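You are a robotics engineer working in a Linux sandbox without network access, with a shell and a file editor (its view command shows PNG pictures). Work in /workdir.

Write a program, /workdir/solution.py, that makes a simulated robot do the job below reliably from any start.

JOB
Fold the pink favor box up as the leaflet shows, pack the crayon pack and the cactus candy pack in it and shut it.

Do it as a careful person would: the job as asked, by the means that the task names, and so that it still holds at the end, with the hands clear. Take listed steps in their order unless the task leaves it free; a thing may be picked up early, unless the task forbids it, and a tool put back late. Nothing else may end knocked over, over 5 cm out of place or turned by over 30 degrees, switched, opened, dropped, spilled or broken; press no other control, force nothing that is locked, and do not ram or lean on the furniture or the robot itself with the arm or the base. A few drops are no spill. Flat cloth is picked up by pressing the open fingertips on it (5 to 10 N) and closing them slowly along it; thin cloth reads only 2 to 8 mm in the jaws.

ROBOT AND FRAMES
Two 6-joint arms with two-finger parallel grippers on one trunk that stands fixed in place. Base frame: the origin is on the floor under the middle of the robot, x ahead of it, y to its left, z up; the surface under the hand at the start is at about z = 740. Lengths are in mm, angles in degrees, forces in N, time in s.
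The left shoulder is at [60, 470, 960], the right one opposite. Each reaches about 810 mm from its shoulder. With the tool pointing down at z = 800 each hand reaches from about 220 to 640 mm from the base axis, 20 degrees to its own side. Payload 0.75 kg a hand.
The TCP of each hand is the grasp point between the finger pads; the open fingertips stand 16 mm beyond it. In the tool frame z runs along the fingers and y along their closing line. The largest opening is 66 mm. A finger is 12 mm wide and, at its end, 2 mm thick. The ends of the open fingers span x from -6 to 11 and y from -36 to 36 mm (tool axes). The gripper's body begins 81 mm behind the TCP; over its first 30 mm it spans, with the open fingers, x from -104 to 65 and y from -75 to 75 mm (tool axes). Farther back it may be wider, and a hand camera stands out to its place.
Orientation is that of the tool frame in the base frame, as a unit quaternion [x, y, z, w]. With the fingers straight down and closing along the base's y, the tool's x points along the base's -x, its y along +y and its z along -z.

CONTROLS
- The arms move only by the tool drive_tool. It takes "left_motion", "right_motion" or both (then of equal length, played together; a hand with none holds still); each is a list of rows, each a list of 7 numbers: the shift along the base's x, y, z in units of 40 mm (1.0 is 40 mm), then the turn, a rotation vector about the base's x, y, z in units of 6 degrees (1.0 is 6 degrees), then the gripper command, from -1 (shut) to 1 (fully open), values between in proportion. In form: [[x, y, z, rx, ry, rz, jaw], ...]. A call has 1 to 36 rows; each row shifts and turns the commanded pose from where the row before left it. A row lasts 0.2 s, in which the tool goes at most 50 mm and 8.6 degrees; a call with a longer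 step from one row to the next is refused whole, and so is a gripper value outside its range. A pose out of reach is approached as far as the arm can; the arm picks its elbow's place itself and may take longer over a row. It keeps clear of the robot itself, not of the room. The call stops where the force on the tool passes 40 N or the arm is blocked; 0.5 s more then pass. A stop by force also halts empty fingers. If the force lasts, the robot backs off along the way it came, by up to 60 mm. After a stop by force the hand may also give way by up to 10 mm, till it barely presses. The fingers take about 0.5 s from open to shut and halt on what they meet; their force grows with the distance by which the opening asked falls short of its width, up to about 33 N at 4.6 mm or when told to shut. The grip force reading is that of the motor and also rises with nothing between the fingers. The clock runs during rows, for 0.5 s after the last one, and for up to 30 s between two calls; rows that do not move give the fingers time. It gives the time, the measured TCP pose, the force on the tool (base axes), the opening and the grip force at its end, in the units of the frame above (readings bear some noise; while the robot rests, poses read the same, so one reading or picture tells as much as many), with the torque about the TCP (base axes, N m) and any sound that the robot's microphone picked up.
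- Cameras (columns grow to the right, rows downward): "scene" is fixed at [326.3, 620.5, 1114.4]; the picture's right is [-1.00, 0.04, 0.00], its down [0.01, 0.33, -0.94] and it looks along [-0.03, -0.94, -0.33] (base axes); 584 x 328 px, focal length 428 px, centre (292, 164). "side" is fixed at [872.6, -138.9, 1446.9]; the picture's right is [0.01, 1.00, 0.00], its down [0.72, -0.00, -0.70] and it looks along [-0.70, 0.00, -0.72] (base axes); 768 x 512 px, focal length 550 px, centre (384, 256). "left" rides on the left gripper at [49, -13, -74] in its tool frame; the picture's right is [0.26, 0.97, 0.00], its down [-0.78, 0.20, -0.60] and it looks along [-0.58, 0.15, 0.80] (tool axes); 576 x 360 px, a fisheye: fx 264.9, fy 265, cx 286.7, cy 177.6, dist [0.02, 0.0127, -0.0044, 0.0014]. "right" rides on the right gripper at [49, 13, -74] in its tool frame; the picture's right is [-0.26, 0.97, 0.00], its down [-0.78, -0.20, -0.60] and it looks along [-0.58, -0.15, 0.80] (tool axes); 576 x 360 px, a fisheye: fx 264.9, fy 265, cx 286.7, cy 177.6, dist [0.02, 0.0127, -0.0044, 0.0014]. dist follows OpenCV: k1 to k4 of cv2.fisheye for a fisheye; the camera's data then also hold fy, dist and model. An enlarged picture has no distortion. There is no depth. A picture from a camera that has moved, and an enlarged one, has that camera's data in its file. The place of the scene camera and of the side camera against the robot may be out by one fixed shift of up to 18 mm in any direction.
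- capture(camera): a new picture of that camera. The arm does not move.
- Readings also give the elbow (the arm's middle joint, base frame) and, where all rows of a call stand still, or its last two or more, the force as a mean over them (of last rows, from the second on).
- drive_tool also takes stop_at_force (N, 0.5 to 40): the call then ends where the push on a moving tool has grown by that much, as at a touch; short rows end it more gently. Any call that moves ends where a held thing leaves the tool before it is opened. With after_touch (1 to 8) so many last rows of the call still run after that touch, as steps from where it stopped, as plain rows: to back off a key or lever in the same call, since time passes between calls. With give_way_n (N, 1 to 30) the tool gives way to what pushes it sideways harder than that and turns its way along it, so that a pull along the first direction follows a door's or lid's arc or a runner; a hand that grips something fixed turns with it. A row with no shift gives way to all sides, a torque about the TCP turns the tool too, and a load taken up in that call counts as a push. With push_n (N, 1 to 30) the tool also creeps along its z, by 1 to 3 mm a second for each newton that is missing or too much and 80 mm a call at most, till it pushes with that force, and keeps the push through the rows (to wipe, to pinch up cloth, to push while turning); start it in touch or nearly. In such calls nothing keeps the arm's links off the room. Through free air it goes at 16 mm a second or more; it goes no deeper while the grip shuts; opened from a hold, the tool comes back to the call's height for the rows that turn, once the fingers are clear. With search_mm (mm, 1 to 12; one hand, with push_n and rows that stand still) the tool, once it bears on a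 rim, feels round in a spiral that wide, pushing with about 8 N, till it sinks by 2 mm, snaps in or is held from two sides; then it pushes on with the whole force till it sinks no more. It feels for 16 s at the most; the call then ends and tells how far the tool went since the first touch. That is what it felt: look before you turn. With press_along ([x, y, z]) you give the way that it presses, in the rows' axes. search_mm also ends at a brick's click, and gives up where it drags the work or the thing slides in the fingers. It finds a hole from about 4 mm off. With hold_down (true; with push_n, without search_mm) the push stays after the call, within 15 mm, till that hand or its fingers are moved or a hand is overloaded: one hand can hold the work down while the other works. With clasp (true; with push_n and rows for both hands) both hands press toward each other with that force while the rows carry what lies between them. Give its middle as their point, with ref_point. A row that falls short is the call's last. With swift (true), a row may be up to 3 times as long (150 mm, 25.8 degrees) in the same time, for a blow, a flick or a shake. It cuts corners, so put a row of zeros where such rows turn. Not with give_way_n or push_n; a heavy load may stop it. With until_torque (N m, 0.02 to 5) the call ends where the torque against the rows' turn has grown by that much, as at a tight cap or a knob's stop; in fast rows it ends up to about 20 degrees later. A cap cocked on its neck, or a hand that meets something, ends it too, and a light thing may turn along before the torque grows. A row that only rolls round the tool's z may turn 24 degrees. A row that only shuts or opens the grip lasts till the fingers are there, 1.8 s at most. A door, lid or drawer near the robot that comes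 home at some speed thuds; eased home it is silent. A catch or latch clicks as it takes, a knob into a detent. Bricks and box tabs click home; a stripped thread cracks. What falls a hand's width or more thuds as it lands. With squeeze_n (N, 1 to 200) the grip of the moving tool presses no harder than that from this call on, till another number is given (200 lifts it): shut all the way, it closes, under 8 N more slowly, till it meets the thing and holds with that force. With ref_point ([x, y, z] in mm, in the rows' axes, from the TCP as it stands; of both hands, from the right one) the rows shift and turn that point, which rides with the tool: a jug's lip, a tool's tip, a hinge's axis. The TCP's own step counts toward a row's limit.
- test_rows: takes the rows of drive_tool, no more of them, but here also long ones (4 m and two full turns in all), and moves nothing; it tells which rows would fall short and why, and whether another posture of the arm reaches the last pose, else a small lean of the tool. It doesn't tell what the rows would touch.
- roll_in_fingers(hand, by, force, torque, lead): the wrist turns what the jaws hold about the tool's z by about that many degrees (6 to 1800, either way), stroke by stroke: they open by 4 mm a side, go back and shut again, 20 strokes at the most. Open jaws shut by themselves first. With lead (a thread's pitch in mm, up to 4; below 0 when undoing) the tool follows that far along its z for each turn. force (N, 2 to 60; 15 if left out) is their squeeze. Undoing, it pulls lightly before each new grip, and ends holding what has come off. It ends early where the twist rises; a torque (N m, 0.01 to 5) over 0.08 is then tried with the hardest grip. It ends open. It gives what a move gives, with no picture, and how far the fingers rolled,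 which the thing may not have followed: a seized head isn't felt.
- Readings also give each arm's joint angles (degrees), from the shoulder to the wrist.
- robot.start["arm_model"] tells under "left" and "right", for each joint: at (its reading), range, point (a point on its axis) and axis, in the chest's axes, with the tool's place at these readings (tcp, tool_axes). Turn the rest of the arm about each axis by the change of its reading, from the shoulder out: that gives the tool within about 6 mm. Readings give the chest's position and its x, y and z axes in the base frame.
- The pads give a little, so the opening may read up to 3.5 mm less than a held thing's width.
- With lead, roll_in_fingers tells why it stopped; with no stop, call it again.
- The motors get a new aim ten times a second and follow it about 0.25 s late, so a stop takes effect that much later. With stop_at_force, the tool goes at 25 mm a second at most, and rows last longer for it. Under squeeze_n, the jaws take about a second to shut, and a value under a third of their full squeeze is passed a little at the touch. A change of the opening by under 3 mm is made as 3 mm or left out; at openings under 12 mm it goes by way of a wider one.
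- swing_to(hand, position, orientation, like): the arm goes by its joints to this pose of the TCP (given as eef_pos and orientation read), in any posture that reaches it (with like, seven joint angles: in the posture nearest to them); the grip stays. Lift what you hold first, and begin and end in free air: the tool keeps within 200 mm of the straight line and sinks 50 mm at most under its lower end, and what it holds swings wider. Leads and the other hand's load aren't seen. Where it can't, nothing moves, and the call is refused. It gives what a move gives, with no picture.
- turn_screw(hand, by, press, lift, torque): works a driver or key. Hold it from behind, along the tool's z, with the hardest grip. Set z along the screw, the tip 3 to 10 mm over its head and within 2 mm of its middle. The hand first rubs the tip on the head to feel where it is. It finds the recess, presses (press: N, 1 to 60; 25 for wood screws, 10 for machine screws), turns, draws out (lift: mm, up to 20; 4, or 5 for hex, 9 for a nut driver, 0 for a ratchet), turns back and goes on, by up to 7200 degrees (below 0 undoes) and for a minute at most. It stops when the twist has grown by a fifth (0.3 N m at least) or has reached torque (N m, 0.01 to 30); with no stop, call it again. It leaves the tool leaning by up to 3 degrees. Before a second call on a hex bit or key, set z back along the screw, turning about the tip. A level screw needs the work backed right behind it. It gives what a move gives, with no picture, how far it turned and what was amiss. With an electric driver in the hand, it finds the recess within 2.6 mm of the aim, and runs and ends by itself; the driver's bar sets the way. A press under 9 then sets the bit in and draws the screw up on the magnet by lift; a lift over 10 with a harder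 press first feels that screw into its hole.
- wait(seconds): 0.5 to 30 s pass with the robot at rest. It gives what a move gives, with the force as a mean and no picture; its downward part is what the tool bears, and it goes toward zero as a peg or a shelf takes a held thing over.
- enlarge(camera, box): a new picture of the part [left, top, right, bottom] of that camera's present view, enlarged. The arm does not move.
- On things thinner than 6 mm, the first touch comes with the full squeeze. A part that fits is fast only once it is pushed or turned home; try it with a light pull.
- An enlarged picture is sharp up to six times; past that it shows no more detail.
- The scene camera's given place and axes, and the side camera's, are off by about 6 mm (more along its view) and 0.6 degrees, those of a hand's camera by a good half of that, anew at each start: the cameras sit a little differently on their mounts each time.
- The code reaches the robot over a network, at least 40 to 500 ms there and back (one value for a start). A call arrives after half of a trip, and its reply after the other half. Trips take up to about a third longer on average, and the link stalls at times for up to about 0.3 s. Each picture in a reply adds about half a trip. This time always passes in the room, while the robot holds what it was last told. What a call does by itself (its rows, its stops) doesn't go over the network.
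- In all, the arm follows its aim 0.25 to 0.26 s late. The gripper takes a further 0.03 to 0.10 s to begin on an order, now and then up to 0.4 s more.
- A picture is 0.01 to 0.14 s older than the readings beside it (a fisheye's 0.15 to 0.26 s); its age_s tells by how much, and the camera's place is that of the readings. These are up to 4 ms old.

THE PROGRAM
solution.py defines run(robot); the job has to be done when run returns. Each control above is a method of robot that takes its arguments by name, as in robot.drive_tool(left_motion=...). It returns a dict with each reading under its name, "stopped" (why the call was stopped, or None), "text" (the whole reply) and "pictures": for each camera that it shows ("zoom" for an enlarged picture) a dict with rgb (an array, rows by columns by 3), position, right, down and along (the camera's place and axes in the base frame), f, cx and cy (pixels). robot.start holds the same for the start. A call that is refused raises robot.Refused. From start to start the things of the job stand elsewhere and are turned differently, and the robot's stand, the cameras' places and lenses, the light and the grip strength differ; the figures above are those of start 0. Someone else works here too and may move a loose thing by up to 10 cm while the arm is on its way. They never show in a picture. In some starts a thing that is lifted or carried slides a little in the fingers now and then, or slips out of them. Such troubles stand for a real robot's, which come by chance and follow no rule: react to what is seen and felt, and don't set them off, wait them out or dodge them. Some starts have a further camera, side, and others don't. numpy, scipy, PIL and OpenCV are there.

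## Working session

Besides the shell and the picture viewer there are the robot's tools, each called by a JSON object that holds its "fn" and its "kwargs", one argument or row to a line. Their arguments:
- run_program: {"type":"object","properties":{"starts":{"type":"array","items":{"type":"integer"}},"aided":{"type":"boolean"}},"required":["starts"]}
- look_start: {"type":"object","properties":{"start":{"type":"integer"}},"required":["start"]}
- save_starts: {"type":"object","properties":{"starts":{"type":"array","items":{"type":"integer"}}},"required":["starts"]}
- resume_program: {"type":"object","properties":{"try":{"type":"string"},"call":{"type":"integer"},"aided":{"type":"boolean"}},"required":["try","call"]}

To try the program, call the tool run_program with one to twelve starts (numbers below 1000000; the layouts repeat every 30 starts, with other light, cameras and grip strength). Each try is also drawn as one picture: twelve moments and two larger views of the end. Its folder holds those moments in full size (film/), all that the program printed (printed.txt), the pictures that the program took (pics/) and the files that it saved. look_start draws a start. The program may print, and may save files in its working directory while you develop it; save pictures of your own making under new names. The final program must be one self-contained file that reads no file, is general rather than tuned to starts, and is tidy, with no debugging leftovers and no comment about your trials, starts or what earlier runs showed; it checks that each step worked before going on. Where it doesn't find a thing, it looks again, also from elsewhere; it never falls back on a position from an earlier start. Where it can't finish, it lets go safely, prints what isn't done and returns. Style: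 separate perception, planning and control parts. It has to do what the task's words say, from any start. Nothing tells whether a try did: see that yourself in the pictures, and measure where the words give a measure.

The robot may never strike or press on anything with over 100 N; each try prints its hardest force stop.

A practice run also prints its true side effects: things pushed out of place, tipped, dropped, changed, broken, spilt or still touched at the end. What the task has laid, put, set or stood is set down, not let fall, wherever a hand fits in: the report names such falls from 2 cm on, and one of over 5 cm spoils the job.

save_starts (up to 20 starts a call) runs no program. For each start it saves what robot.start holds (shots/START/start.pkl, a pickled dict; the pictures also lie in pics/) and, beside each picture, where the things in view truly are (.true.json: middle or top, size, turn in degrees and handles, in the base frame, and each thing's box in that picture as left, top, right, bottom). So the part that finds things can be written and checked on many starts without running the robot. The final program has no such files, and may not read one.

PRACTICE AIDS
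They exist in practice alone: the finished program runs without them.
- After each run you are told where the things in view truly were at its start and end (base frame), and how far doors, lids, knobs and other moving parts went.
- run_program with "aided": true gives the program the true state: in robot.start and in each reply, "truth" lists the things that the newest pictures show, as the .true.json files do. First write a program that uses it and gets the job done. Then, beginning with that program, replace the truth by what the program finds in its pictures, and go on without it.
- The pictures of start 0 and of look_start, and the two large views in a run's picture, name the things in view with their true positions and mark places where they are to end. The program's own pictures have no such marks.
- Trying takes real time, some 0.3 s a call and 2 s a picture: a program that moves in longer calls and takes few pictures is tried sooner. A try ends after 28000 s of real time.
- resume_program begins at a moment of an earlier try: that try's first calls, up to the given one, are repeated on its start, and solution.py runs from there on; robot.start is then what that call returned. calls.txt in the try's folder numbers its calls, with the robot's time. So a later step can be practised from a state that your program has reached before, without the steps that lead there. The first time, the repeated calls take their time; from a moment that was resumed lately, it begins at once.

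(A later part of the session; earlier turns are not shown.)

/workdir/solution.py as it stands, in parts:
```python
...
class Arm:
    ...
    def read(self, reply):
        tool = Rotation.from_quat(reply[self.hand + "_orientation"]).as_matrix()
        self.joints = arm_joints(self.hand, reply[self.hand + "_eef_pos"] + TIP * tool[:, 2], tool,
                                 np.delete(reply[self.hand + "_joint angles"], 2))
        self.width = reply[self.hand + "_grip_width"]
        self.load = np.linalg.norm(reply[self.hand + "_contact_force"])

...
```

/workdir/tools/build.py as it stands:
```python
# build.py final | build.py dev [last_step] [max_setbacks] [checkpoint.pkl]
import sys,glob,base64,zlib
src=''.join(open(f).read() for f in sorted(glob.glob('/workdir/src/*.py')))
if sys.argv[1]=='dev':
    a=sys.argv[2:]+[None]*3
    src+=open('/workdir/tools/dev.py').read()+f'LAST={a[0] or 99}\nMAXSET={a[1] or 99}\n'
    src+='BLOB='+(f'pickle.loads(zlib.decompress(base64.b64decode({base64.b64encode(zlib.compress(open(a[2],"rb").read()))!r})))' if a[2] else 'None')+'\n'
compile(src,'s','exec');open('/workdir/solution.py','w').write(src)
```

{"fn": "run_program", "kwargs": {
  "starts": [3623,3629,4800,4802],
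  "aided": true
}}

```text
start 3623: the program ran to its end; ended at 795 s after 428 calls; force stops 1, the hardest at 40 N; side effects: none; picture: runs/109_start3623/film.png
truly, at the start (base frame, mm): pink favor box middle [336.0, 76.0, 741.0], turned -75.0 degrees; crayon pack middle [544.0, 397.0, 749.0], turned -135.0 degrees; pink favor box inside top [340.0, 77.0, 743.0], turned -75.0 degrees; cactus candy pack middle [347.0, -194.0, 750.0], turned -178.0 degrees; pink favor box left back ear middle [387.0, 203.0, 741.0], turned to 0.0 degrees (shut 90.0, open 0.0); pink favor box left outer wall middle [306.0, 188.0, 741.0], turned to -0.0 degrees (shut 90.0, open 0.0); pink favor box left wall top middle [298.0, 217.0, 741.0], turned to 0.0 degrees (shut 90.0, open 0.0); pink favor box left inner wall middle [290.0, 247.0, 741.0], turned to 0.0 degrees (shut 90.0, open 0.0); pink favor box left lid wing middle [473.0, 213.0, 741.0], turned to 0.0 degrees (shut 90.0, open 0.0); pink favor box back wall middle [417.0, 97.0, 741.0], turned to -0.0 degrees (shut 90.0, open 0.0); pink favor box left front ear middle [228.0, 160.0, 741.0], turned to -0.0 degrees (shut 90.0, open 0.0); pink favor box lid middle [497.0, 119.0, 741.0], turned to -0.0 degrees (shut 90.0, open 0.0); pink favor box right front ear middle [285.0, -52.0, 741.0], turned to -0.0 degrees (shut 90.0, open 0.0); pink favor box front wall middle [255.0, 54.0, 741.0], turned to 0.0 degrees (shut 90.0, open 0.0); pink favor box right outer wall middle [366.0, -36.0, 741.0], turned to -0.0 degrees (shut 90.0, open 0.0); pink favor box right wall top middle [374.0, -66.0, 741.0], turned to 0.0 degrees (shut 90.0, open 0.0)
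truly, at the end (base frame, mm): pink favor box middle [370.0, -4.0, 741.0], turned -89.0 degrees; crayon pack middle [374.0, 25.0, 752.0], turned 179.0 degrees; pink favor box inside top [374.0, -4.0, 743.0], turned -89.0 degrees; cactus candy pack middle [368.0, -34.0, 753.0], turned -178.0 degrees; pink favor box left wall top middle [369.0, 81.0, 796.0], turned to 91.5 degrees (shut 90.0, open 0.0); pink favor box right wall top middle [371.0, -89.0, 796.0], turned to 93.9 degrees (shut 90.0, open 0.0); pink favor box left outer wall middle [369.0, 84.0, 769.0], turned to 89.5 degrees (shut 90.0, open 0.0); pink favor box right outer wall middle [371.0, -93.0, 769.0], turned to 89.5 degrees (shut 90.0, open 0.0); pink favor box left front ear middle [337.0, 81.0, 768.0], turned to 89.5 degrees (shut 90.0, open 0.0); pink favor box right front ear middle [339.0, -90.0, 768.0], turned to 89.5 degrees (shut 90.0, open 0.0); pink favor box left inner wall middle [369.0, 77.0, 769.0], turned to 87.7 degrees (shut 90.0, open 0.0); pink favor box right inner wall middle [371.0, -86.0, 769.0], turned to 85.4 degrees (shut 90.0, open 0.0); pink favor box left lid wing middle [369.0, 68.0, 775.0], turned to 103.3 degrees (shut 90.0, open 0.0); pink favor box left back ear middle [400.0, 81.0, 767.0], turned to 89.5 degrees (shut 90.0, open 0.0); pink favor box right lid wing middle [371.0, -77.0, 775.0], turned to 103.3 degrees (shut 90.0, open 0.0); pink favor box right back ear middle [402.0, -89.0, 767.0], turned to 89.5 degrees (shut 90.0, open 0.0)
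truly, parts that move: pink favor box left back ear turns from 90 (shut) to 0 (open) degrees: 0 at the start, 0 to 172 on the way, 89.5 at the end; pink favor box left outer wall turns from 90 (shut) to 0 (open) degrees: -0 at the start, -0 to 90.5 on the way, 89.5 at the end; pink favor box left wall top turns from 90 (shut) to 0 (open) degrees: 0 at the start, 0 to 97.8 on the way, 91.5 at the end; pink favor box left inner wall turns from 90 (shut) to 0 (open) degrees: 0 at the start, 0 to 110.9 on the way, 87.7 at the end; pink favor box left lid wing turns from 90 (shut) to 0 (open) degrees: 0 at the start, 0 to 172 on the way, 103.3 at the end; pink favor box back wall turns from 90 (shut) to 0 (open) degrees: -0 at the start, -0 to 94.4 on the way, 91.2 at the end; pink favor box left front ear turns from 90 (shut) to 0 (open) degrees: -0 at the start, -23.8 to 172 on the way, 89.5 at the end; pink favor box lid turns from 90 (shut) to 0 (open) degrees: -0 at the start, -3.9 to 91.2 on the way, 91.2 at the end
3 lift_edge stopped in row 3 (right hand): the force on the tool passed 
10 pack the crayon pack is not in the fingers

start 3629: the program ran to its end; ended at 733 s after 383 calls; force stops 0; side effects: none; picture: runs/109_start3629/film.png
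truly, at the start (base frame, mm): pink favor box middle [391.0, -27.0, 741.0], turned -57.0 degrees; crayon pack middle [551.0, 326.0, 749.0], turned 90.0 degrees; pink favor box inside top [394.0, -25.0, 743.0], turned -57.0 degrees; cactus candy pack middle [339.0, -284.0, 750.0], turned 113.0 degrees; pink favor box left inner wall middle [294.0, 121.0, 741.0], turned to 0.0 degrees (shut 90.0, open 0.0); pink favor box left wall top middle [310.0, 96.0, 741.0], turned to 0.0 degrees (shut 90.0, open 0.0); pink favor box left outer wall middle [327.0, 70.0, 741.0], turned to -0.0 degrees (shut 90.0, open 0.0); pink favor box front wall middle [320.0, -73.0, 741.0], turned to 0.0 degrees (shut 90.0, open 0.0); pink favor box left back ear middle [400.0, 110.0, 741.0], turned to 0.0 degrees (shut 90.0, open 0.0); pink favor box right front ear middle [381.0, -164.0, 741.0], turned to -0.0 degrees (shut 90.0, open 0.0); pink favor box left front ear middle [261.0, 20.0, 741.0], turned to -0.0 degrees (shut 90.0, open 0.0); pink favor box left lid wing middle [478.0, 146.0, 741.0], turned to 0.0 degrees (shut 90.0, open 0.0); pink favor box right outer wall middle [454.0, -124.0, 741.0], turned to -0.0 degrees (shut 90.0, open 0.0); pink favor box back wall middle [461.0, 19.0, 741.0], turned to -0.0 degrees (shut 90.0, open 0.0); pink favor box right wall top middle [471.0, -150.0, 741.0], turned to 0.0 degrees (shut 90.0, open 0.0); pink favor box right inner wall middle [487.0, -176.0, 741.0], turned to 0.0 degrees (shut 90.0, open 0.0)
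truly, at the end (base frame, mm): pink favor box middle [382.0, 0.0, 741.0], turned -79.0 degrees; crayon pack middle [377.0, 32.0, 752.0], turned 12.0 degrees; pink favor box inside top [386.0, 1.0, 743.0], turned -79.0 degrees; cactus candy pack middle [386.0, -33.0, 753.0], turned -169.0 degrees; pink favor box left wall top middle [365.0, 83.0, 796.0], turned to 92.4 degrees (shut 90.0, open 0.0); pink favor box right wall top middle [398.0, -84.0, 796.0], turned to 93.6 degrees (shut 90.0, open 0.0); pink favor box left outer wall middle [365.0, 87.0, 769.0], turned to 89.5 degrees (shut 90.0, open 0.0); pink favor box right front ear middle [367.0, -90.0, 768.0], turned to 89.5 degrees (shut 90.0, open 0.0); pink favor box left back ear middle [396.0, 89.0, 767.0], turned to 89.5 degrees (shut 90.0, open 0.0); pink favor box right outer wall middle [399.0, -87.0, 769.0], turned to 89.5 degrees (shut 90.0, open 0.0); pink favor box left inner wall middle [366.0, 80.0, 769.0], turned to 86.8 degrees (shut 90.0, open 0.0); pink favor box left lid wing middle [368.0, 71.0, 775.0], turned to 103.3 degrees (shut 90.0, open 0.0); pink favor box right inner wall middle [397.0, -80.0, 769.0], turned to 85.6 degrees (shut 90.0, open 0.0); pink favor box left front ear middle [334.0, 77.0, 768.0], turned to 89.5 degrees (shut 90.0, open 0.0); pink favor box right lid wing middle [396.0, -71.0, 775.0], turned to 103.3 degrees (shut 90.0, open 0.0); pink favor box right back ear middle [429.0, -78.0, 767.0], turned to 89.5 degrees (shut 90.0, open 0.0)
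truly, parts that move: pink favor box left inner wall turns from 90 (shut) to 0 (open) degrees: 0 at the start, 0 to 109.9 on the way, 86.8 at the end; pink favor box left wall top turns from 90 (shut) to 0 (open) degrees: 0 at the start, 0 to 98.2 on the way, 92.4 at the end; pink favor box left outer wall turns from 90 (shut) to 0 (open) degrees: -0 at the start, -0 to 90.6 on the way, 89.5 at the end; pink favor box front wall turns from 90 (shut) to 0 (open) degrees: 0 at the start, 0 to 144.3 on the way, 89.2 at the end; pink favor box left back ear turns from 90 (shut) to 0 (open) degrees: 0 at the start, 0 to 172 on the way, 89.5 at the end; pink favor box right front ear turns from 90 (shut) to 0 (open) degrees: -0 at the start, -22.2 to 172 on the way, 89.5 at the end; pink favor box left front ear turns from 90 (shut) to 0 (open) degrees: -0 at the start, -22.2 to 172 on the way, 89.5 at the end; pink favor box left lid wing turns from 90 (shut) to 0 (open) degrees: 0 at the start, 0 to 172 on the way, 103.3 at the end

start 4800: the program ran to its end; ended at 729 s after 379 calls; force stops 0; side effects: none; picture: runs/109_start4800/film.png
truly, at the start (base frame, mm): pink favor box middle [247.0, -71.0, 741.0], turned -92.0 degrees; crayon pack middle [419.0, 97.0, 749.0], turned 40.0 degrees; pink favor box inside top [251.0, -72.0, 743.0], turned -92.0 degrees; cactus candy pack middle [391.0, -376.0, 750.0], turned -105.0 degrees; pink favor box left back ear middle [333.0, 36.0, 741.0], turned to 0.0 degrees (shut 90.0, open 0.0); pink favor box left lid wing middle [417.0, 20.0, 741.0], turned to 0.0 degrees (shut 90.0, open 0.0); pink favor box left outer wall middle [250.0, 45.0, 741.0], turned to -0.0 degrees (shut 90.0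, open 0.0); pink favor box left wall top middle [251.0, 75.0, 741.0], turned to 0.0 degrees (shut 90.0, open 0.0); pink favor box left inner wall middle [252.0, 106.0, 741.0], turned to 0.0 degrees (shut 90.0, open 0.0); pink favor box back wall middle [331.0, -74.0, 741.0], turned to -0.0 degrees (shut 90.0, open 0.0); pink favor box lid middle [413.0, -77.0, 741.0], turned to -0.0 degrees (shut 90.0, open 0.0); pink favor box left front ear middle [168.0, 41.0, 741.0], turned to -0.0 degrees (shut 90.0, open 0.0); pink favor box tuck flap middle [492.0, -79.0, 741.0], turned to -0.0 degrees (shut 90.0, open 0.0); pink favor box right inner wall middle [241.0, -248.0, 741.0], turned to 0.0 degrees (shut 90.0, open 0.0); pink favor box right back ear middle [326.0, -184.0, 741.0], turned to 0.0 degrees (shut 90.0, open 0.0); pink favor box right wall top middle [242.0, -218.0, 741.0], turned to 0.0 degrees (shut 90.0, open 0.0)
truly, at the end (base frame, mm): pink favor box middle [384.0, -3.0, 741.0], turned -87.0 degrees; crayon pack middle [383.0, 30.0, 752.0], turned 4.0 degrees; pink favor box inside top [388.0, -3.0, 743.0], turned -87.0 degrees; cactus candy pack middle [388.0, -33.0, 753.0], turned 3.0 degrees; pink favor box left wall top middle [379.0, 82.0, 796.0], turned to 92.4 degrees (shut 90.0, open 0.0); pink favor box right wall top middle [389.0, -88.0, 796.0], turned to 93.6 degrees (shut 90.0, open 0.0); pink favor box left outer wall middle [378.0, 85.0, 769.0], turned to 89.5 degrees (shut 90.0, open 0.0); pink favor box right outer wall middle [389.0, -92.0, 769.0], turned to 89.5 degrees (shut 90.0, open 0.0); pink favor box right front ear middle [357.0, -90.0, 768.0], turned to 89.5 degrees (shut 90.0, open 0.0); pink favor box left inner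 wall middle [379.0, 78.0, 769.0], turned to 86.8 degrees (shut 90.0, open 0.0); pink favor box right inner wall middle [389.0, -85.0, 769.0], turned to 85.7 degrees (shut 90.0, open 0.0); pink favor box left front ear middle [347.0, 80.0, 768.0], turned to 89.5 degrees (shut 90.0, open 0.0); pink favor box left back ear middle [410.0, 83.0, 767.0], turned to 89.5 degrees (shut 90.0, open 0.0); pink favor box left lid wing middle [379.0, 69.0, 775.0], turned to 103.3 degrees (shut 90.0, open 0.0); pink favor box right lid wing middle [388.0, -76.0, 775.0], turned to 103.3 degrees (shut 90.0, open 0.0); pink favor box lid middle [384.0, -3.0, 794.0], turned to 91.2 degrees (shut 90.0, open 0.0)
truly, parts that move: pink favor box left back ear turns from 90 (shut) to 0 (open) degrees: 0 at the start, 0 to 172 on the way, 89.5 at the end; pink favor box left lid wing turns from 90 (shut) to 0 (open) degrees: 0 at the start, 0 to 172 on the way, 103.3 at the end; pink favor box left outer wall turns from 90 (shut) to 0 (open) degrees: -0 at the start, -0 to 90.5 on the way, 89.5 at the end; pink favor box left wall top turns from 90 (shut) to 0 (open) degrees: 0 at the start, 0 to 98 on the way, 92.4 at the end; pink favor box left inner wall turns from 90 (shut) to 0 (open) degrees: 0 at the start, 0 to 110.1 on the way, 86.8 at the end; pink favor box back wall turns from 90 (shut) to 0 (open) degrees: -0 at the start, -0 to 94.8 on the way, 91.2 at the end; pink favor box lid turns from 90 (shut) to 0 (open) degrees: -0 at the start, -2.2 to 91.2 on the way, 91.2 at the end; pink favor box left front ear turns from 90 (shut) to 0 (open) degrees: -0 at the start, -23.8 to 172 on the way, 89.5 at the end

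start 4802: the program ran to its end; ended at 711 s after 385 calls; force stops 0; side effects: none; picture: runs/109_start4802/film.png
truly, at the start (base frame, mm): pink favor box middle [374.0, -34.0, 741.0], turned -56.0 degrees; crayon pack middle [342.0, 319.0, 749.0], turned 99.0 degrees; pink favor box inside top [377.0, -32.0, 743.0], turned -56.0 degrees; cactus candy pack middle [314.0, -283.0, 750.0], turned 107.0 degrees; pink favor box left back ear middle [382.0, 103.0, 741.0], turned to 0.0 degrees (shut 90.0, open 0.0); pink favor box left lid wing middle [459.0, 140.0, 741.0], turned to 0.0 degrees (shut 90.0, open 0.0); pink favor box left wall top middle [292.0, 88.0, 741.0], turned to 0.0 degrees (shut 90.0, open 0.0); pink favor box left inner wall middle [275.0, 113.0, 741.0], turned to 0.0 degrees (shut 90.0, open 0.0); pink favor box left outer wall middle [309.0, 62.0, 741.0], turned to -0.0 degrees (shut 90.0, open 0.0); pink favor box back wall middle [444.0, 13.0, 741.0], turned to -0.0 degrees (shut 90.0, open 0.0); pink favor box lid middle [512.0, 59.0, 741.0], turned to -0.0 degrees (shut 90.0, open 0.0); pink favor box right front ear middle [367.0, -171.0, 741.0], turned to -0.0 degrees (shut 90.0, open 0.0); pink favor box right wall top middle [456.0, -156.0, 741.0], turned to 0.0 degrees (shut 90.0, open 0.0); pink favor box right outer wall middle [439.0, -130.0, 741.0], turned to -0.0 degrees (shut 90.0, open 0.0); pink favor box tuck flap middle [578.0, 103.0, 741.0], turned to -0.0 degrees (shut 90.0, open 0.0); pink favor box right inner wall middle [473.0, -181.0, 741.0], turned to 0.0 degrees (shut 90.0, open 0.0)
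truly, at the end (base frame, mm): pink favor box middle [381.0, -3.0, 741.0], turned -82.0 degrees; crayon pack middle [378.0, 28.0, 752.0], turned 7.0 degrees; pink favor box inside top [385.0, -3.0, 743.0], turned -82.0 degrees; cactus candy pack middle [384.0, -34.0, 753.0], turned -171.0 degrees; pink favor box left wall top middle [369.0, 81.0, 796.0], turned to 92.4 degrees (shut 90.0, open 0.0); pink favor box right wall top middle [393.0, -88.0, 796.0], turned to 93.6 degrees (shut 90.0, open 0.0); pink favor box left outer wall middle [369.0, 84.0, 769.0], turned to 89.5 degrees (shut 90.0, open 0.0); pink favor box right front ear middle [361.0, -92.0, 768.0], turned to 89.5 degrees (shut 90.0, open 0.0); pink favor box right outer wall middle [393.0, -91.0, 769.0], turned to 89.5 degrees (shut 90.0, open 0.0); pink favor box left back ear middle [400.0, 85.0, 767.0], turned to 89.5 degrees (shut 90.0, open 0.0); pink favor box left inner wall middle [370.0, 77.0, 769.0], turned to 86.8 degrees (shut 90.0, open 0.0); pink favor box right inner wall middle [392.0, -84.0, 769.0], turned to 85.6 degrees (shut 90.0, open 0.0); pink favor box left lid wing middle [371.0, 68.0, 775.0], turned to 103.3 degrees (shut 90.0, open 0.0); pink favor box left front ear middle [338.0, 77.0, 768.0], turned to 89.5 degrees (shut 90.0, open 0.0); pink favor box right lid wing middle [391.0, -75.0, 775.0], turned to 103.3 degrees (shut 90.0, open 0.0); pink favor box right back ear middle [424.0, -83.0, 767.0], turned to 89.5 degrees (shut 90.0, open 0.0)
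truly, parts that move: pink favor box left back ear turns from 90 (shut) to 0 (open) degrees: 0 at the start, 0 to 172 on the way, 89.5 at the end; pink favor box left lid wing turns from 90 (shut) to 0 (open) degrees: 0 at the start, 0 to 172 on the way, 103.3 at the end; pink favor box left wall top turns from 90 (shut) to 0 (open) degrees: 0 at the start, 0 to 98.1 on the way, 92.4 at the end; pink favor box left inner wall turns from 90 (shut) to 0 (open) degrees: 0 at the start, 0 to 109.9 on the way, 86.8 at the end; pink favor box left outer wall turns from 90 (shut) to 0 (open) degrees: -0 at the start, -0 to 90.5 on the way, 89.5 at the end; pink favor box back wall turns from 90 (shut) to 0 (open) degrees: -0 at the start, -0 to 95.6 on the way, 91.2 at the end; pink favor box lid turns from 90 (shut) to 0 (open) degrees: -0 at the start, -2.1 to 91.3 on the way, 91.3 at the end; pink favor box right front ear turns from 90 (shut) to 0 (open) degrees: -0 at the start, -30.2 to 172 on the way, 89.5 at the end
```

```bash
cd /workdir; python3 tools/build.py final; cmp solution.py tmp/solution107.py && echo "final restored"; grep -v LOOK runs/109_start3623/log.txt | awk '/== 2 /,/== 4 /' | cut -c1-200; echo; for s in 3629 4800 4802; do echo == $s; grep -v LOOK runs/109_start$s/log.txt | awk '/== 3 /,/== 4 /' | cut -c1-160; done
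```

```text
final restored
== 2 straighten call 31 t=50 real=86
#32 slide+19 l 0,116,60 e0,1,0 r -2,117,58 e-2,2,-2 | 
#37 slide+19 l -1,118,58 e-1,3,-2 r -1,115,60 e-1,0,0 | 
#38 slide+20 l -1,115,11 e-1,0,-1 r -2,117,13 e-2,2,1 | 
#39 slide+21 l -1,118,1 e-1,3,-2 r -3,118,2 e-3,3,-1 | 
#40 slide+26 l -9,61,1 e0,9,-2 F-3,15,16 r -71,173,2 e-3,3,-1 | box=318,15,3
#41 slide+28 l -10,59,1 e1,9,-2 F-3,14,16 r -72,175,2 e-3,2,-1 | box=318,13,2
#42 slide+30 l -10,63,57 e0,3,-2 r -71,178,59 e1,3,-1 | 
== 3 lift_edge call 45 t=74 real=133
#46 pry_wing+4 l 176,61,43 e-2,1,-2 r 178,96,50 e0,0,0 | 
#51 pry_wing+4 l 177,62,41 e-2,2,-5 r 178,96,51 e0,0,0 | 
#53 pry_wing+6 l 174,58,12 e-5,-1,-1 r 174,100,8 e-3,3,-8 | 
#54 pry_wing+7 r 175,99,5 e-2,2,-1 F-14,10,20 | 
#55 pry_wing+8 l 173,59,6 e-5,-1,0 | 
#56 pry_wing+10 l 179,50,6 e0,9,0 F-13,15,20 r 177,98,5 e-1,7,0 | box=324,3,2
  !! {'stopped': 'stopped in row 3 (right hand): the force on the tool passed its limit at 40 N (the readings are from after the stop); the commanded pose 
#57 pry_wing+11 r 179,99,5 e0,0,0 | box=326,3,2
  SETBACK stopped in row 3 (right hand): the force on the tool passed its limit at 40 N (the reading
#58 withdraw+8 r 178,99,5 e0,0,0 | 
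#59 withdraw+9 r 6,188,126 e1,-2,11 | 
#60 withdraw+8 l 179,51,7 e0,0,0 | 
#61 withdraw+9 l 17,188,125 e1,-1,10 | 
== 3 lift_edge call 64 t=108 real=197
#65 pry_wing+4 l 180,57,48 e2,-3,3 r 177,95,53 e-1,-2,2 | 
#70 pry_wing+4 l 180,59,47 e1,-1,1 r 177,96,52 e-1,0,1 | 
#72 pry_wing+6 l 178,61,13 e0,1,1 r 179,95,13 e1,-1,-2 | 
#73 pry_wing+7 r 180,95,5 e2,-1,0 F17,-11,13 | 
#74 pry_wing+8 l 179,61,6 e1,1,1 | 
#75 pry_wing+10 l 183,55,6 e5,13,0 F-10,15,20 r 182,96,5 e4,6,0 F-19,19,3 | box=329,-4,2
#76 pry_wing+11 r 180,69,44 e2,-1,-3 | rw=20 box=331,-7,4
#77 pry_wing+12 l 178,42,51 e0,0,-5 r 169,124,84 e1,-2,-3 | box=330,-12,4
== 4 crease_walls call 80 t=135 real=244

== 3629
== 3 lift_edge call 53 t=96 real=167
#54 pry_wing+4 l 177,61,44 e-1,1,-1 r 177,97,49 e-1,1,-1 | 
#59 pry_wing+4 l 182,61,43 e2,0,-2 r 178,96,51 e0,0,0 | 
#61 pry_wing+6 l 176,60,11 e-2,0,-1 r 178,97,12 e0,1,-4 | 
#62 pry_wing+7 r 178,98,4 e0,1,-2 | 
#63 pry_wing+8 l 176,59,8 e-2,-1,2 | 
#64 pry_wing+10 l 180,52,8 e2,10,2 F-9,15,20 r 179,97,4 e1,7,0 F-17,17,11 | box=325,-4,4
#65 pry_wing+11 r 183,84,37 e5,13,-8 | rw=46 box=327,-7,4
#66 pry_wing+12 l 172,42,47 e-6,0,-9 r 168,127,77 e0,1,-7 | rw=20 box=326,-9,4
== 4 crease_walls call 69 t=122 real=214
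== 4800
== 3 lift_edge call 44 t=78 real=138
#45 pry_wing+4 l 176,61,44 e-2,1,-1 r 177,98,49 e-1,2,-2 | 
#50 pry_wing+4 l 175,60,42 e-2,0,-2 r 178,96,51 e0,0,0 | 
#52 pry_wing+6 l 175,59,11 e-3,-1,0 r 178,96,15 e0,0,-1 | 
#53 pry_wing+7 r 176,98,5 e-2,2,-1 | 
#54 pry_wing+8 l 176,59,8 e-1,0,2 | 
#55 pry_wing+10 l 181,53,8 e3,11,2 F-11,13,20 r 176,95,4 e-2,5,-1 F-18,18,7 | box=305,-6,0
#56 pry_wing+11 r 179,83,36 e1,12,-11 | rw=44 box=306,-8,1
#57 pry_wing+12 l 174,45,46 e-4,3,-10 r 168,126,81 e0,0,-6 | rw=18 box=304,-10,0
== 4 crease_walls call 60 t=104 real=185
== 4802
== 3 lift_edge call 54 t=95 real=164
#55 pry_wing+4 l 176,60,44 e-2,0,-1 r 177,97,50 e-1,1,-1 | 
#59 pry_wing+4 l 179,59,45 e1,-1,0 r 178,96,51 e0,0,0 | 
#61 pry_wing+6 l 179,60,12 e1,0,0 r 176,97,12 e-2,0,-3 | 
#62 pry_wing+7 r 179,97,6 e1,1,0 | 
#63 pry_wing+8 l 178,60,7 e0,0,2 | 
#64 pry_wing+10 l 182,53,7 e4,11,1 F-16,20,24 r 179,97,6 e2,6,0 F-17,16,8 | box=324,-3,4
#65 pry_wing+11 r 182,87,36 e5,16,-13 | rw=42 box=325,-5,4
#66 pry_wing+12 l 175,45,48 e-2,3,-8 r 165,127,83 e-2,1,-6 | rw=17 box=325,-8,4
== 4 crease_walls call 69 t=118 real=208
```

```bash
cd /workdir && python3 - <<'E'
import glob,re,collections
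import numpy as np
# highest end-of-move force by program place, over all logged practice runs since run 080
d=collections.defaultdict(list); n=0
for f in glob.glob('runs/*/log.txt'):
    r=int(f.split('/')[1][:3])
    if r<85: continue
    n+=1
    for l in open(f):
        m=re.match(r'#\d+ (\S+)',l)
        if m:
            for F in re.findall(r' F(-?\d+),(-?\d+),(-?\d+)',l):
                d[m.group(1)].append(np.linalg.norm(list(map(int,F))))
print(n)
for k,v in sorted(d.items(),key=lambda kv:-np.percentile(kv[1],90))[:22]:
    print(k,len(v),np.round(np.percentile(v,[50,90,100])))
E
grep -l "force on the tool" runs/*/log.txt | awk -F/ '{print $2}' | tail -20 | tr '\n' ' '
```

```text
37
roll_side+27 32 [27. 34. 36.]
pry_wing+12 33 [27. 30. 32.]
pry_wing+10 24 [27. 30. 35.]
press_rim+4 35 [26. 29. 31.]
fold_front+23 48 [24. 28. 34.]
crease_wall+13 20 [24. 28. 32.]
_probe+5 4 [26. 27. 27.]
fold_front+24 10 [22. 26. 27.]
pry_wing+7 3 [24. 26. 26.]
lock_side+8 1 [25. 25. 25.]
slide+28 37 [21. 24. 27.]
slide+26 44 [22. 24. 25.]
hold_floor+3 17 [21. 24. 25.]
grip_back_w+5 1 [24. 24. 24.]
pick+29 3 [23. 23. 23.]
slide+21 6 [21. 23. 24.]
roll_side+32 18 [21. 23. 24.]
pry_wing+9 4 [21. 23. 23.]
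pinch_side+9 4 [21. 23. 23.]
crease_wall+10 7 [21. 23. 23.]
raise_side+13 10 [21. 23. 24.]
fold_front+18 11 [21. 22. 23.]
057_start10 059_start10 059_start14 060_start0 061_start1 061_start2 061_start3 061_start5 062_start6 062_start8 063_start18 067_start47 097_start2402 097_start2405 097_start2406 097_start2415 097_start2424 098_start2400 099_start2400 109_start3623 
```

```bash
cd /workdir && cat > tmp/seq.py <<'E'
import sys,re
def seq(d):
    out=[];t0=0
    for l in open(f'runs/{d}/calls.txt'):
        p=l.split(); n,t,name=int(p[0]),float(p[1]),p[3]
        out.append((n,name,t-t0)); t0=t
    return out
def groups(d):
    g=[];cur=[]
    for n,name,dt in seq(d):
        if name=='drive_tool': cur.append((n,dt))
        elif name=='enlarge': g.append(cur); cur=[]
    return g
import difflib
a,b=groups(sys.argv[1]),groups(sys.argv[2])
key=lambda g:[len(x) for x in g]
for tag,i1,i2,j1,j2 in difflib.SequenceMatcher(None,key(a),key(b),autojunk=False).get_opcodes():
    if tag!='equal':
        f=lambda gs:' | '.join((f'#{x[0][0]}: ' if x else '')+' '.join(f'{dt:.1f}' for n,dt in x) for x in gs)
        print('A',f(a[i1:i2]));print('   B',f(b[j1:j2]))
E
for s in 3629 4800; do echo == $s; python3 tmp/seq.py 108_start$s 109_start$s; done; echo == 3623; python3 tmp/seq.py 108_start3623 109_start3623 | head -8; echo == 4802;  python3 tmp/seq.py 108_start4802 109_start4802 | cut -c1-400
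```

```text
== 3629
A #23: 5.0 2.0 1.4 4.8 3.4 2.7 3.8 3.4 2.4 1.4 4.6 3.1 2.9 3.8 5.2
   B #23: 5.0 2.0 1.4 4.6 3.4 2.6 3.9 3.4 2.0 4.7 3.1 2.8 3.8 5.2
A #59: 1.8 1.4 1.9 2.0 2.1 2.2 3.4 2.2
   B #58: 1.9 1.5 1.8 1.5 2.0 2.0 2.3 3.4 2.3
A #75: 1.8 1.4 1.8 2.0 3.2 4.9 3.0 4.6 2.3 5.0 3.0 3.7
   B #75: 1.9 1.5 1.8 1.4 2.0 3.2 4.9 3.1 4.6 2.3 5.1 3.0 3.6
A #109: 1.8 1.5 1.8 1.4 2.0 3.1 3.2 1.9 1.6 1.6 6.4 3.5 2.8
   B #110: 1.9 2.3 2.0 3.1 3.2 1.8 1.7 1.6 6.4 3.5 2.8
A #141: 2.2
   B 
A #157: 2.0 2.2 2.0 4.9 2.2 2.8 5.7
   B #152: 2.1 1.4 2.3 2.0 4.9 2.0 2.8 5.7
A #177: 1.9 1.4 4.4 2.3 1.6 2.2 8.1 1.0
   B #173: 2.1 4.4 3.0 8.1 1.1
A #192: 1.9 1.5 1.8 1.4 2.1 2.2 2.3 4.2 2.7 5.2
   B #185: 1.9 1.4 1.8 2.0 2.3 2.2 4.2 2.6 5.3
A #237: 1.8 1.4 3.6 6.5 2.0 | #245: 2.0 1.8 1.7 2.2 2.1 4.0 2.7 7.0
   B #229: 1.9 3.7 6.5 2.0 | #236: 2.1 1.4 1.8 1.6 2.2 2.0 4.1 2.6 7.1
A 
   B #262: 4.9 2.2 3.5 | #268: 3.9 2.0 4.9 3.2
A #293: 5.4 3.5 2.0 4.8 3.2 | #303: 3.3 1.4 3.8 2.0
   B 
A #382: 3.4 3.2 3.3 8.2 1.0
   B #372: 3.8 3.0 3.2 7.9
== 4800
A #23: 3.3 2.1 1.4 3.8 3.0 1.5 2.2 2.0 1.4 5.5 3.0 2.7 4.0 6.8
   B #23: 3.5 2.1 5.4 3.8 2.8 4.0 7.0
A #59: 1.9 1.8 1.6 2.0 2.1 2.3 3.5 2.3
   B #49: 1.9 1.5 1.9 1.5 2.0 2.1 2.3 3.6 2.2
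A #110: 1.9 1.4 1.9 1.5 2.0 3.1 3.2 1.9 1.6 1.7 1.4 1.6 1.7 6.5 3.6 2.6
   B #101: 1.9 1.4 1.9 1.4 2.0 3.1 3.3 1.8 1.6 6.5 3.5 2.8
A #149: 1.9 1.4 4.6 2.7 3.6
   B #136: 2.0 4.6 2.7 3.8
A #162: 2.0 1.5 2.3 2.1 1.4 4.9 2.0 2.9 5.7
   B #148: 2.0 1.4 2.2 2.0 4.9 2.4 2.8 5.6
A 
   B #169: 1.8 4.5 3.0 8.5 1.1 | #177: 5.1 | #181: 1.8 1.5 1.8 1.4 2.0 2.3 2.2 4.4 2.7 5.4 | #194: 2.1 1.5 4.0 8.1 4.5
A #193: 5.3 | #197: 1.9 1.8 1.4 2.1 2.3 2.3 4.2 2.6 5.4 | #209: 2.0 4.0 7.9 4.7 | #216: 1.9 1.5 4.9 2.6 2.2 3.0 3.0
   B 
A #248: 2.0 1.4 1.9 1.6 2.3 2.0 4.1 2.6 7.0 | #260: 2.0 5.0 2.6 2.2 3.3 3.0
   B #233: 2.4 1.8 1.6 2.4 2.0 4.1 2.6 7.1 | #244: 2.1 1.5 4.9 2.6 2.3 2.9 3.0
A 
   B #258: 5.0 2.2 3.4 | #264: 3.9 2.0 5.1 3.2
A #290: 3.2 1.5 3.3 2.1 | #297: 5.6 2.8 2.0 4.6 4.6 | #307: 3.2 1.4 3.8 2.0
   B #290: 3.3 3.8 2.0
== 3623
A #69: 1.8 1.8 1.4 2.0 2.0 2.2 3.4 2.2
   B #69: 1.8 1.4 1.8 1.4 2.1 2.0 2.2 3.4 2.3
A #179: 2.0 4.5 2.6
   B #180: 2.2 1.4 4.6 2.7
A #214: 2.1 1.4 4.0 7.8 4.4 | #222: 1.9 1.3 4.8 2.6 2.2 2.8 3.0
   B #216: 1.9 4.1 7.8 4.4 | #223: 1.9 1.3 4.9 2.6 2.1 3.0 2.2 2.4 2.8 3.1
A #265: 2.3 1.4 4.8 2.5 2.2 2.8 3.0
   B #269: 2.3 4.8 2.6 2.1 2.9 3.0
== 4802
A #59: 1.8 1.3 1.8 1.4 2.0 1.9 2.7 3.4 2.2
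   B #59: 1.9 1.8 1.3 2.1 2.0 2.1 3.4 2.2
A #96: 1.9 1.4 2.4 2.0 2.7 1.6 2.6
   B #95: 2.0 2.4 2.0 2.7 1.6 2.6
A #188: 1.8 2.0 2.0 2.1 2.2 4.2 2.5 5.2
   B #186: 1.9 1.3 1.8 1.4 1.9 2.2 2.2 4.2 2.6 5.2
A #206: 3.1 | #210: 4.9 | #214: 1.8 1.4 4.8 2.5 2.2 2.9 3.1
   B #206: 2.5 4.8 2.5 2.2 2.8 3.0
A #247: 2.4
   B 
A #262: 2.3 1.4 4.8 2.5 2.2 2.7 3.0
   B #249: 1.9 4.8 2.5 2.2 2.7 3.0
A #299: 5.4 3.4 1.9 4.6 3.3 2.7
   B #285: 5.3 3.5 1.9 4.4 3.4
A #317: 4.6 1.7 1.9 1.4 4.5 3.2 | #329: 3.6 3.7 2.0
   B 
A #392: 2.7 4.3 3.0 8.1 0.9 | #400: 8.7 | #404: 2.1 1.4 3.6 1.8 3.2 2.1 3.0 | #414: 3.0 1.8 2.0 | #420: 2.4 | #424: 2.5 | #428: 2.4 | #432: 2.8 2.9 2.6 1.8
   B 
```

```bash
cd /workdir && sed -n 1,45p src/a_geometry.py; echo ...; grep -n -i "trial\|start [0-9]\|debug\|earlier\|print(\|TODO\|truth" solution.py; python3 -m pyflakes solution.py 2>&1 | head; python3 - <<'E'
import ast,re
src=open('/workdir/solution.py').read();t=ast.parse(src)
names=[n.name for n in ast.walk(t) if isinstance(n,(ast.FunctionDef,ast.ClassDef))]
consts=[x.id for n in t.body if isinstance(n,ast.Assign) for tt in n.targets for x in ast.walk(tt) if isinstance(x,ast.Name)]
print('unused:',[n for n in names+consts if len(re.findall(r'\b'+n+r'\b',src))<2])
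E
awk '/def astray/,/def draw_out/' src/d_planning.py
```

```text
"""Fold the pink favor box, pack the crayons and the candy in it and shut it.

Parts: geometry (arms and box), perception (pictures to poses), control (poses to
rows) and planning (the steps of the job). Units: mm, degrees, N, s.
"""
import re
from contextlib import suppress
from itertools import product

import cv2
import numpy as np
from scipy.ndimage import map_coordinates
from scipy.spatial import cKDTree
from scipy.spatial.transform import Rotation

# =============================================================================
# Geometry
# =============================================================================

SIDE = {"left": 1, "right": -1}
TABLE = 740.0
UP = np.array([0.0, 0.0, 1.0])

UPPER_ARM = np.array([60.0, 0.0, 300.0])
FOREARM = 300.0
TIP = 16.0  # from the TCP to the fingertips
HAND = 199.7 + TIP  # from the wrist to the fingertips
JOINT_LOW = np.array([-175, -104, 18, -175, -105, -175])
JOINT_HIGH = np.array([175, 70, 178, 175, 126, 175])
OPEN = 66.0


def cos(angle):
    return np.cos(np.radians(angle))


def sin(angle):
    return np.sin(np.radians(angle))


def unit(vectors):
    return vectors / (np.linalg.norm(vectors, axis=-1, keepdims=True) + 1e-12)


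def rot_y(angle):
...
487:            trial = state.copy()
488:            trial[[0, 1, 5]] = place
489:            return self._mismatch(views, trial)
539:                    trial = state.copy()
540:                    trial[index] = value
541:                    price = cost(trial)
543:                        state, lowest = trial, price
1796:        print(f"Gave up, as {setbacks[-1]}. Not done: {'; '.join(step[0] for step in steps)}.")
python3.13: No module named pyflakes
unused: ['run']
    def astray(self):
        """Whether the box has wandered too far for both hands to work on it."""
        return (np.abs(self.tracker.place() - self.WORKPLACE - (8, 0, 0)) > (28, 40, 13)).any()

    def bring_back(self, hand, yaw=0):
        """Carry the box to the workplace, with the hand that grips it."""
        position, axes = hand.arm.aim()
        (x, y, _), turn = self.WORKPLACE, rot_z(yaw - self.tracker.place()[2])
        self.move(hand.to((x, y, TABLE) + turn @ (position - hand.point((0, 0, 0))), turn @ axes, speed=50))
        self.tracker.expect_place(x, y, yaw)
        self.look()

    # ---- finding things

    def survey(self):
        """Find the blank, and learn the errors of the arms and cameras by viewing it from several postures."""
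        pictures = [self.driver.picture(hand) for hand in SIDE]
        unsighted = {p.camera for p in pictures if not self.tracker.sight_fingers(p)}
        found = self.tracker.find_blank(pictures + [self.driver.scene])
        x, y, _ = self.tracker.place()
        for out, height, lean in ((170, 240, (0, 0, 0)), (115, 110, (15, 0, -90)), (170, 90, (50, 0, 0)),
                                  (130, 90, (30, 0, 90)), (140, 120, (0, 0, 180, -8))):
            self.move(*[hand.to((np.clip(x, 330, 360), y / 2 + hand.side * out, TABLE + height),
                                attitude(hand.name, *lean), OPEN, swing=True) for hand in self.both], free=True)
            found = found or self.tracker.find_blank([self.driver.picture(hand) for hand in SIDE])
            if found:
                views = self.look(slide=0.3)
                unsighted = {p.camera for p in views if p.camera in unsighted and not self.tracker.sight_fingers(p)}
                pictures += views
        if not found:
            raise Setback("the blank is not to be seen")
        self.stand = np.vstack([find_stand(self.tracker, picture) for picture in pictures[:4]])
        self.table_edge = min(find_table_edge(self.tracker, picture) for picture in pictures)
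        for name in PACKS:
            self.spot(name, pictures, 30)

    def spot(self, name, pictures, tolerance):
        """Note where a pack is, if one of the pictures shows it whole."""
        seen = [pack for pack in (find_pack(self.tracker, p, name) for p in pictures) if pack and pack[2] < tolerance]
        if seen:
            self.packs[name] = min(seen, key=lambda pack: pack[2])[:2]
        return bool(seen)

    def search(self, name):
        """Look for a pack from several places above its side of the table."""
        hand = self.hands[PACKS[name][0]]
        for x, out, turn in ((400, 330, 180), (340, 330, 0), (420, 120, 0),
                             (380, 120, 180), (350, 480, 90), (520, 380, 90)):
            axes = attitude(hand.name, turn=turn)
            self.move(hand.to((x, hand.side * out, TABLE + 240), axes, OPEN, swing=True), free=True)
            if self.spot(name, [self.driver.picture(hand.name)], 30):
                return
        raise Setback(f"the {name} is not to be seen")

    def look_round(self, name, middle):
        """Look at a pack's place from other sides, as glare may hide it from one."""
        hand = self.hands[PACKS[name][0]]
        for turn in (90, 180, 0, -90):
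            axes = attitude(hand.name, turn=turn)
            view = hand.to(np.r_[middle, TABLE] + axes @ (35, 0, -140), axes, OPEN, swing=True)
            if self.room([view]) > -6:
                self.move(hand.to(np.r_[hand.arm.aim()[0][:2], TABLE + 140]), view, free=True)
                if self.spot(name, [self.driver.picture(hand.name)], 16):
                    return

    # ---- packs

    def pick(self, name, goal, goal_headings, pitches):
        """Grip a pack so that it can be set down at `goal`, and return the key for that."""
        hand = self.hands[PACKS[name][0]]

        def wrist_travel(keys):
            rolls = [hand.arm.joints[5]] + [arm_joints(key.hand, key.position, key.axes)[5] for key in keys]
            return np.abs(np.diff(rolls)).sum()

        def plan(middle, heading):
            options = []
            for pitch in pitches:
                lean = attitude(hand.name, 0, 0, 180, pitch)
                options += sorted(([hand.to(np.r_[middle, TABLE + 7], rot_z(heading + flip) @ lean, speed=80),
                                    hand.to(np.r_[goal, TABLE + 7], rot_z(turned) @ lean)]
                                   for flip in (0, 180) for turned in goal_headings), key=wrist_travel)
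            return self.easiest(options)

        near = False
        for _ in range(8):
            if name not in self.packs:
                self.search(name)
            expected = self.packs.pop(name)
            grip = plan(*expected)[0]
            if self.room([grip]) < -6:
                self.draw_out(name, expected[0])
                near = False
                continue
            above = hand.to(grip.position + grip.axes @ ((4, 0, -30) if near else (20, 0, -100)), grip.axes, OPEN,
                            swing=True)
            self.move(above, free=True, exact=near)
            if not self.spot(name, [self.driver.picture(hand.name)], 16):
                self.look_round(name, expected[0])
                self.move(above, free=True, exact=near)
            off = np.linalg.norm(self.packs[name][0] - expected[0]) if name in self.packs else np.inf
            if near and off < 6:
                grip, goal = plan(*self.packs[name])
                self.move(grip, hand.pause(0.2), hand.to(opening=0, rows=0.01), hand.pause(1), squeeze_n=7)
                self.check_grip(name)
                return goal
            near = off < 30
        raise Setback(f"the {name} could not be made out")

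    def draw_out(self, name, middle):
```

```bash
cd /workdir && cmp solution.py tmp/solution107.py && echo "solution.py is the final build"
```

```text
solution.py is the final build
```

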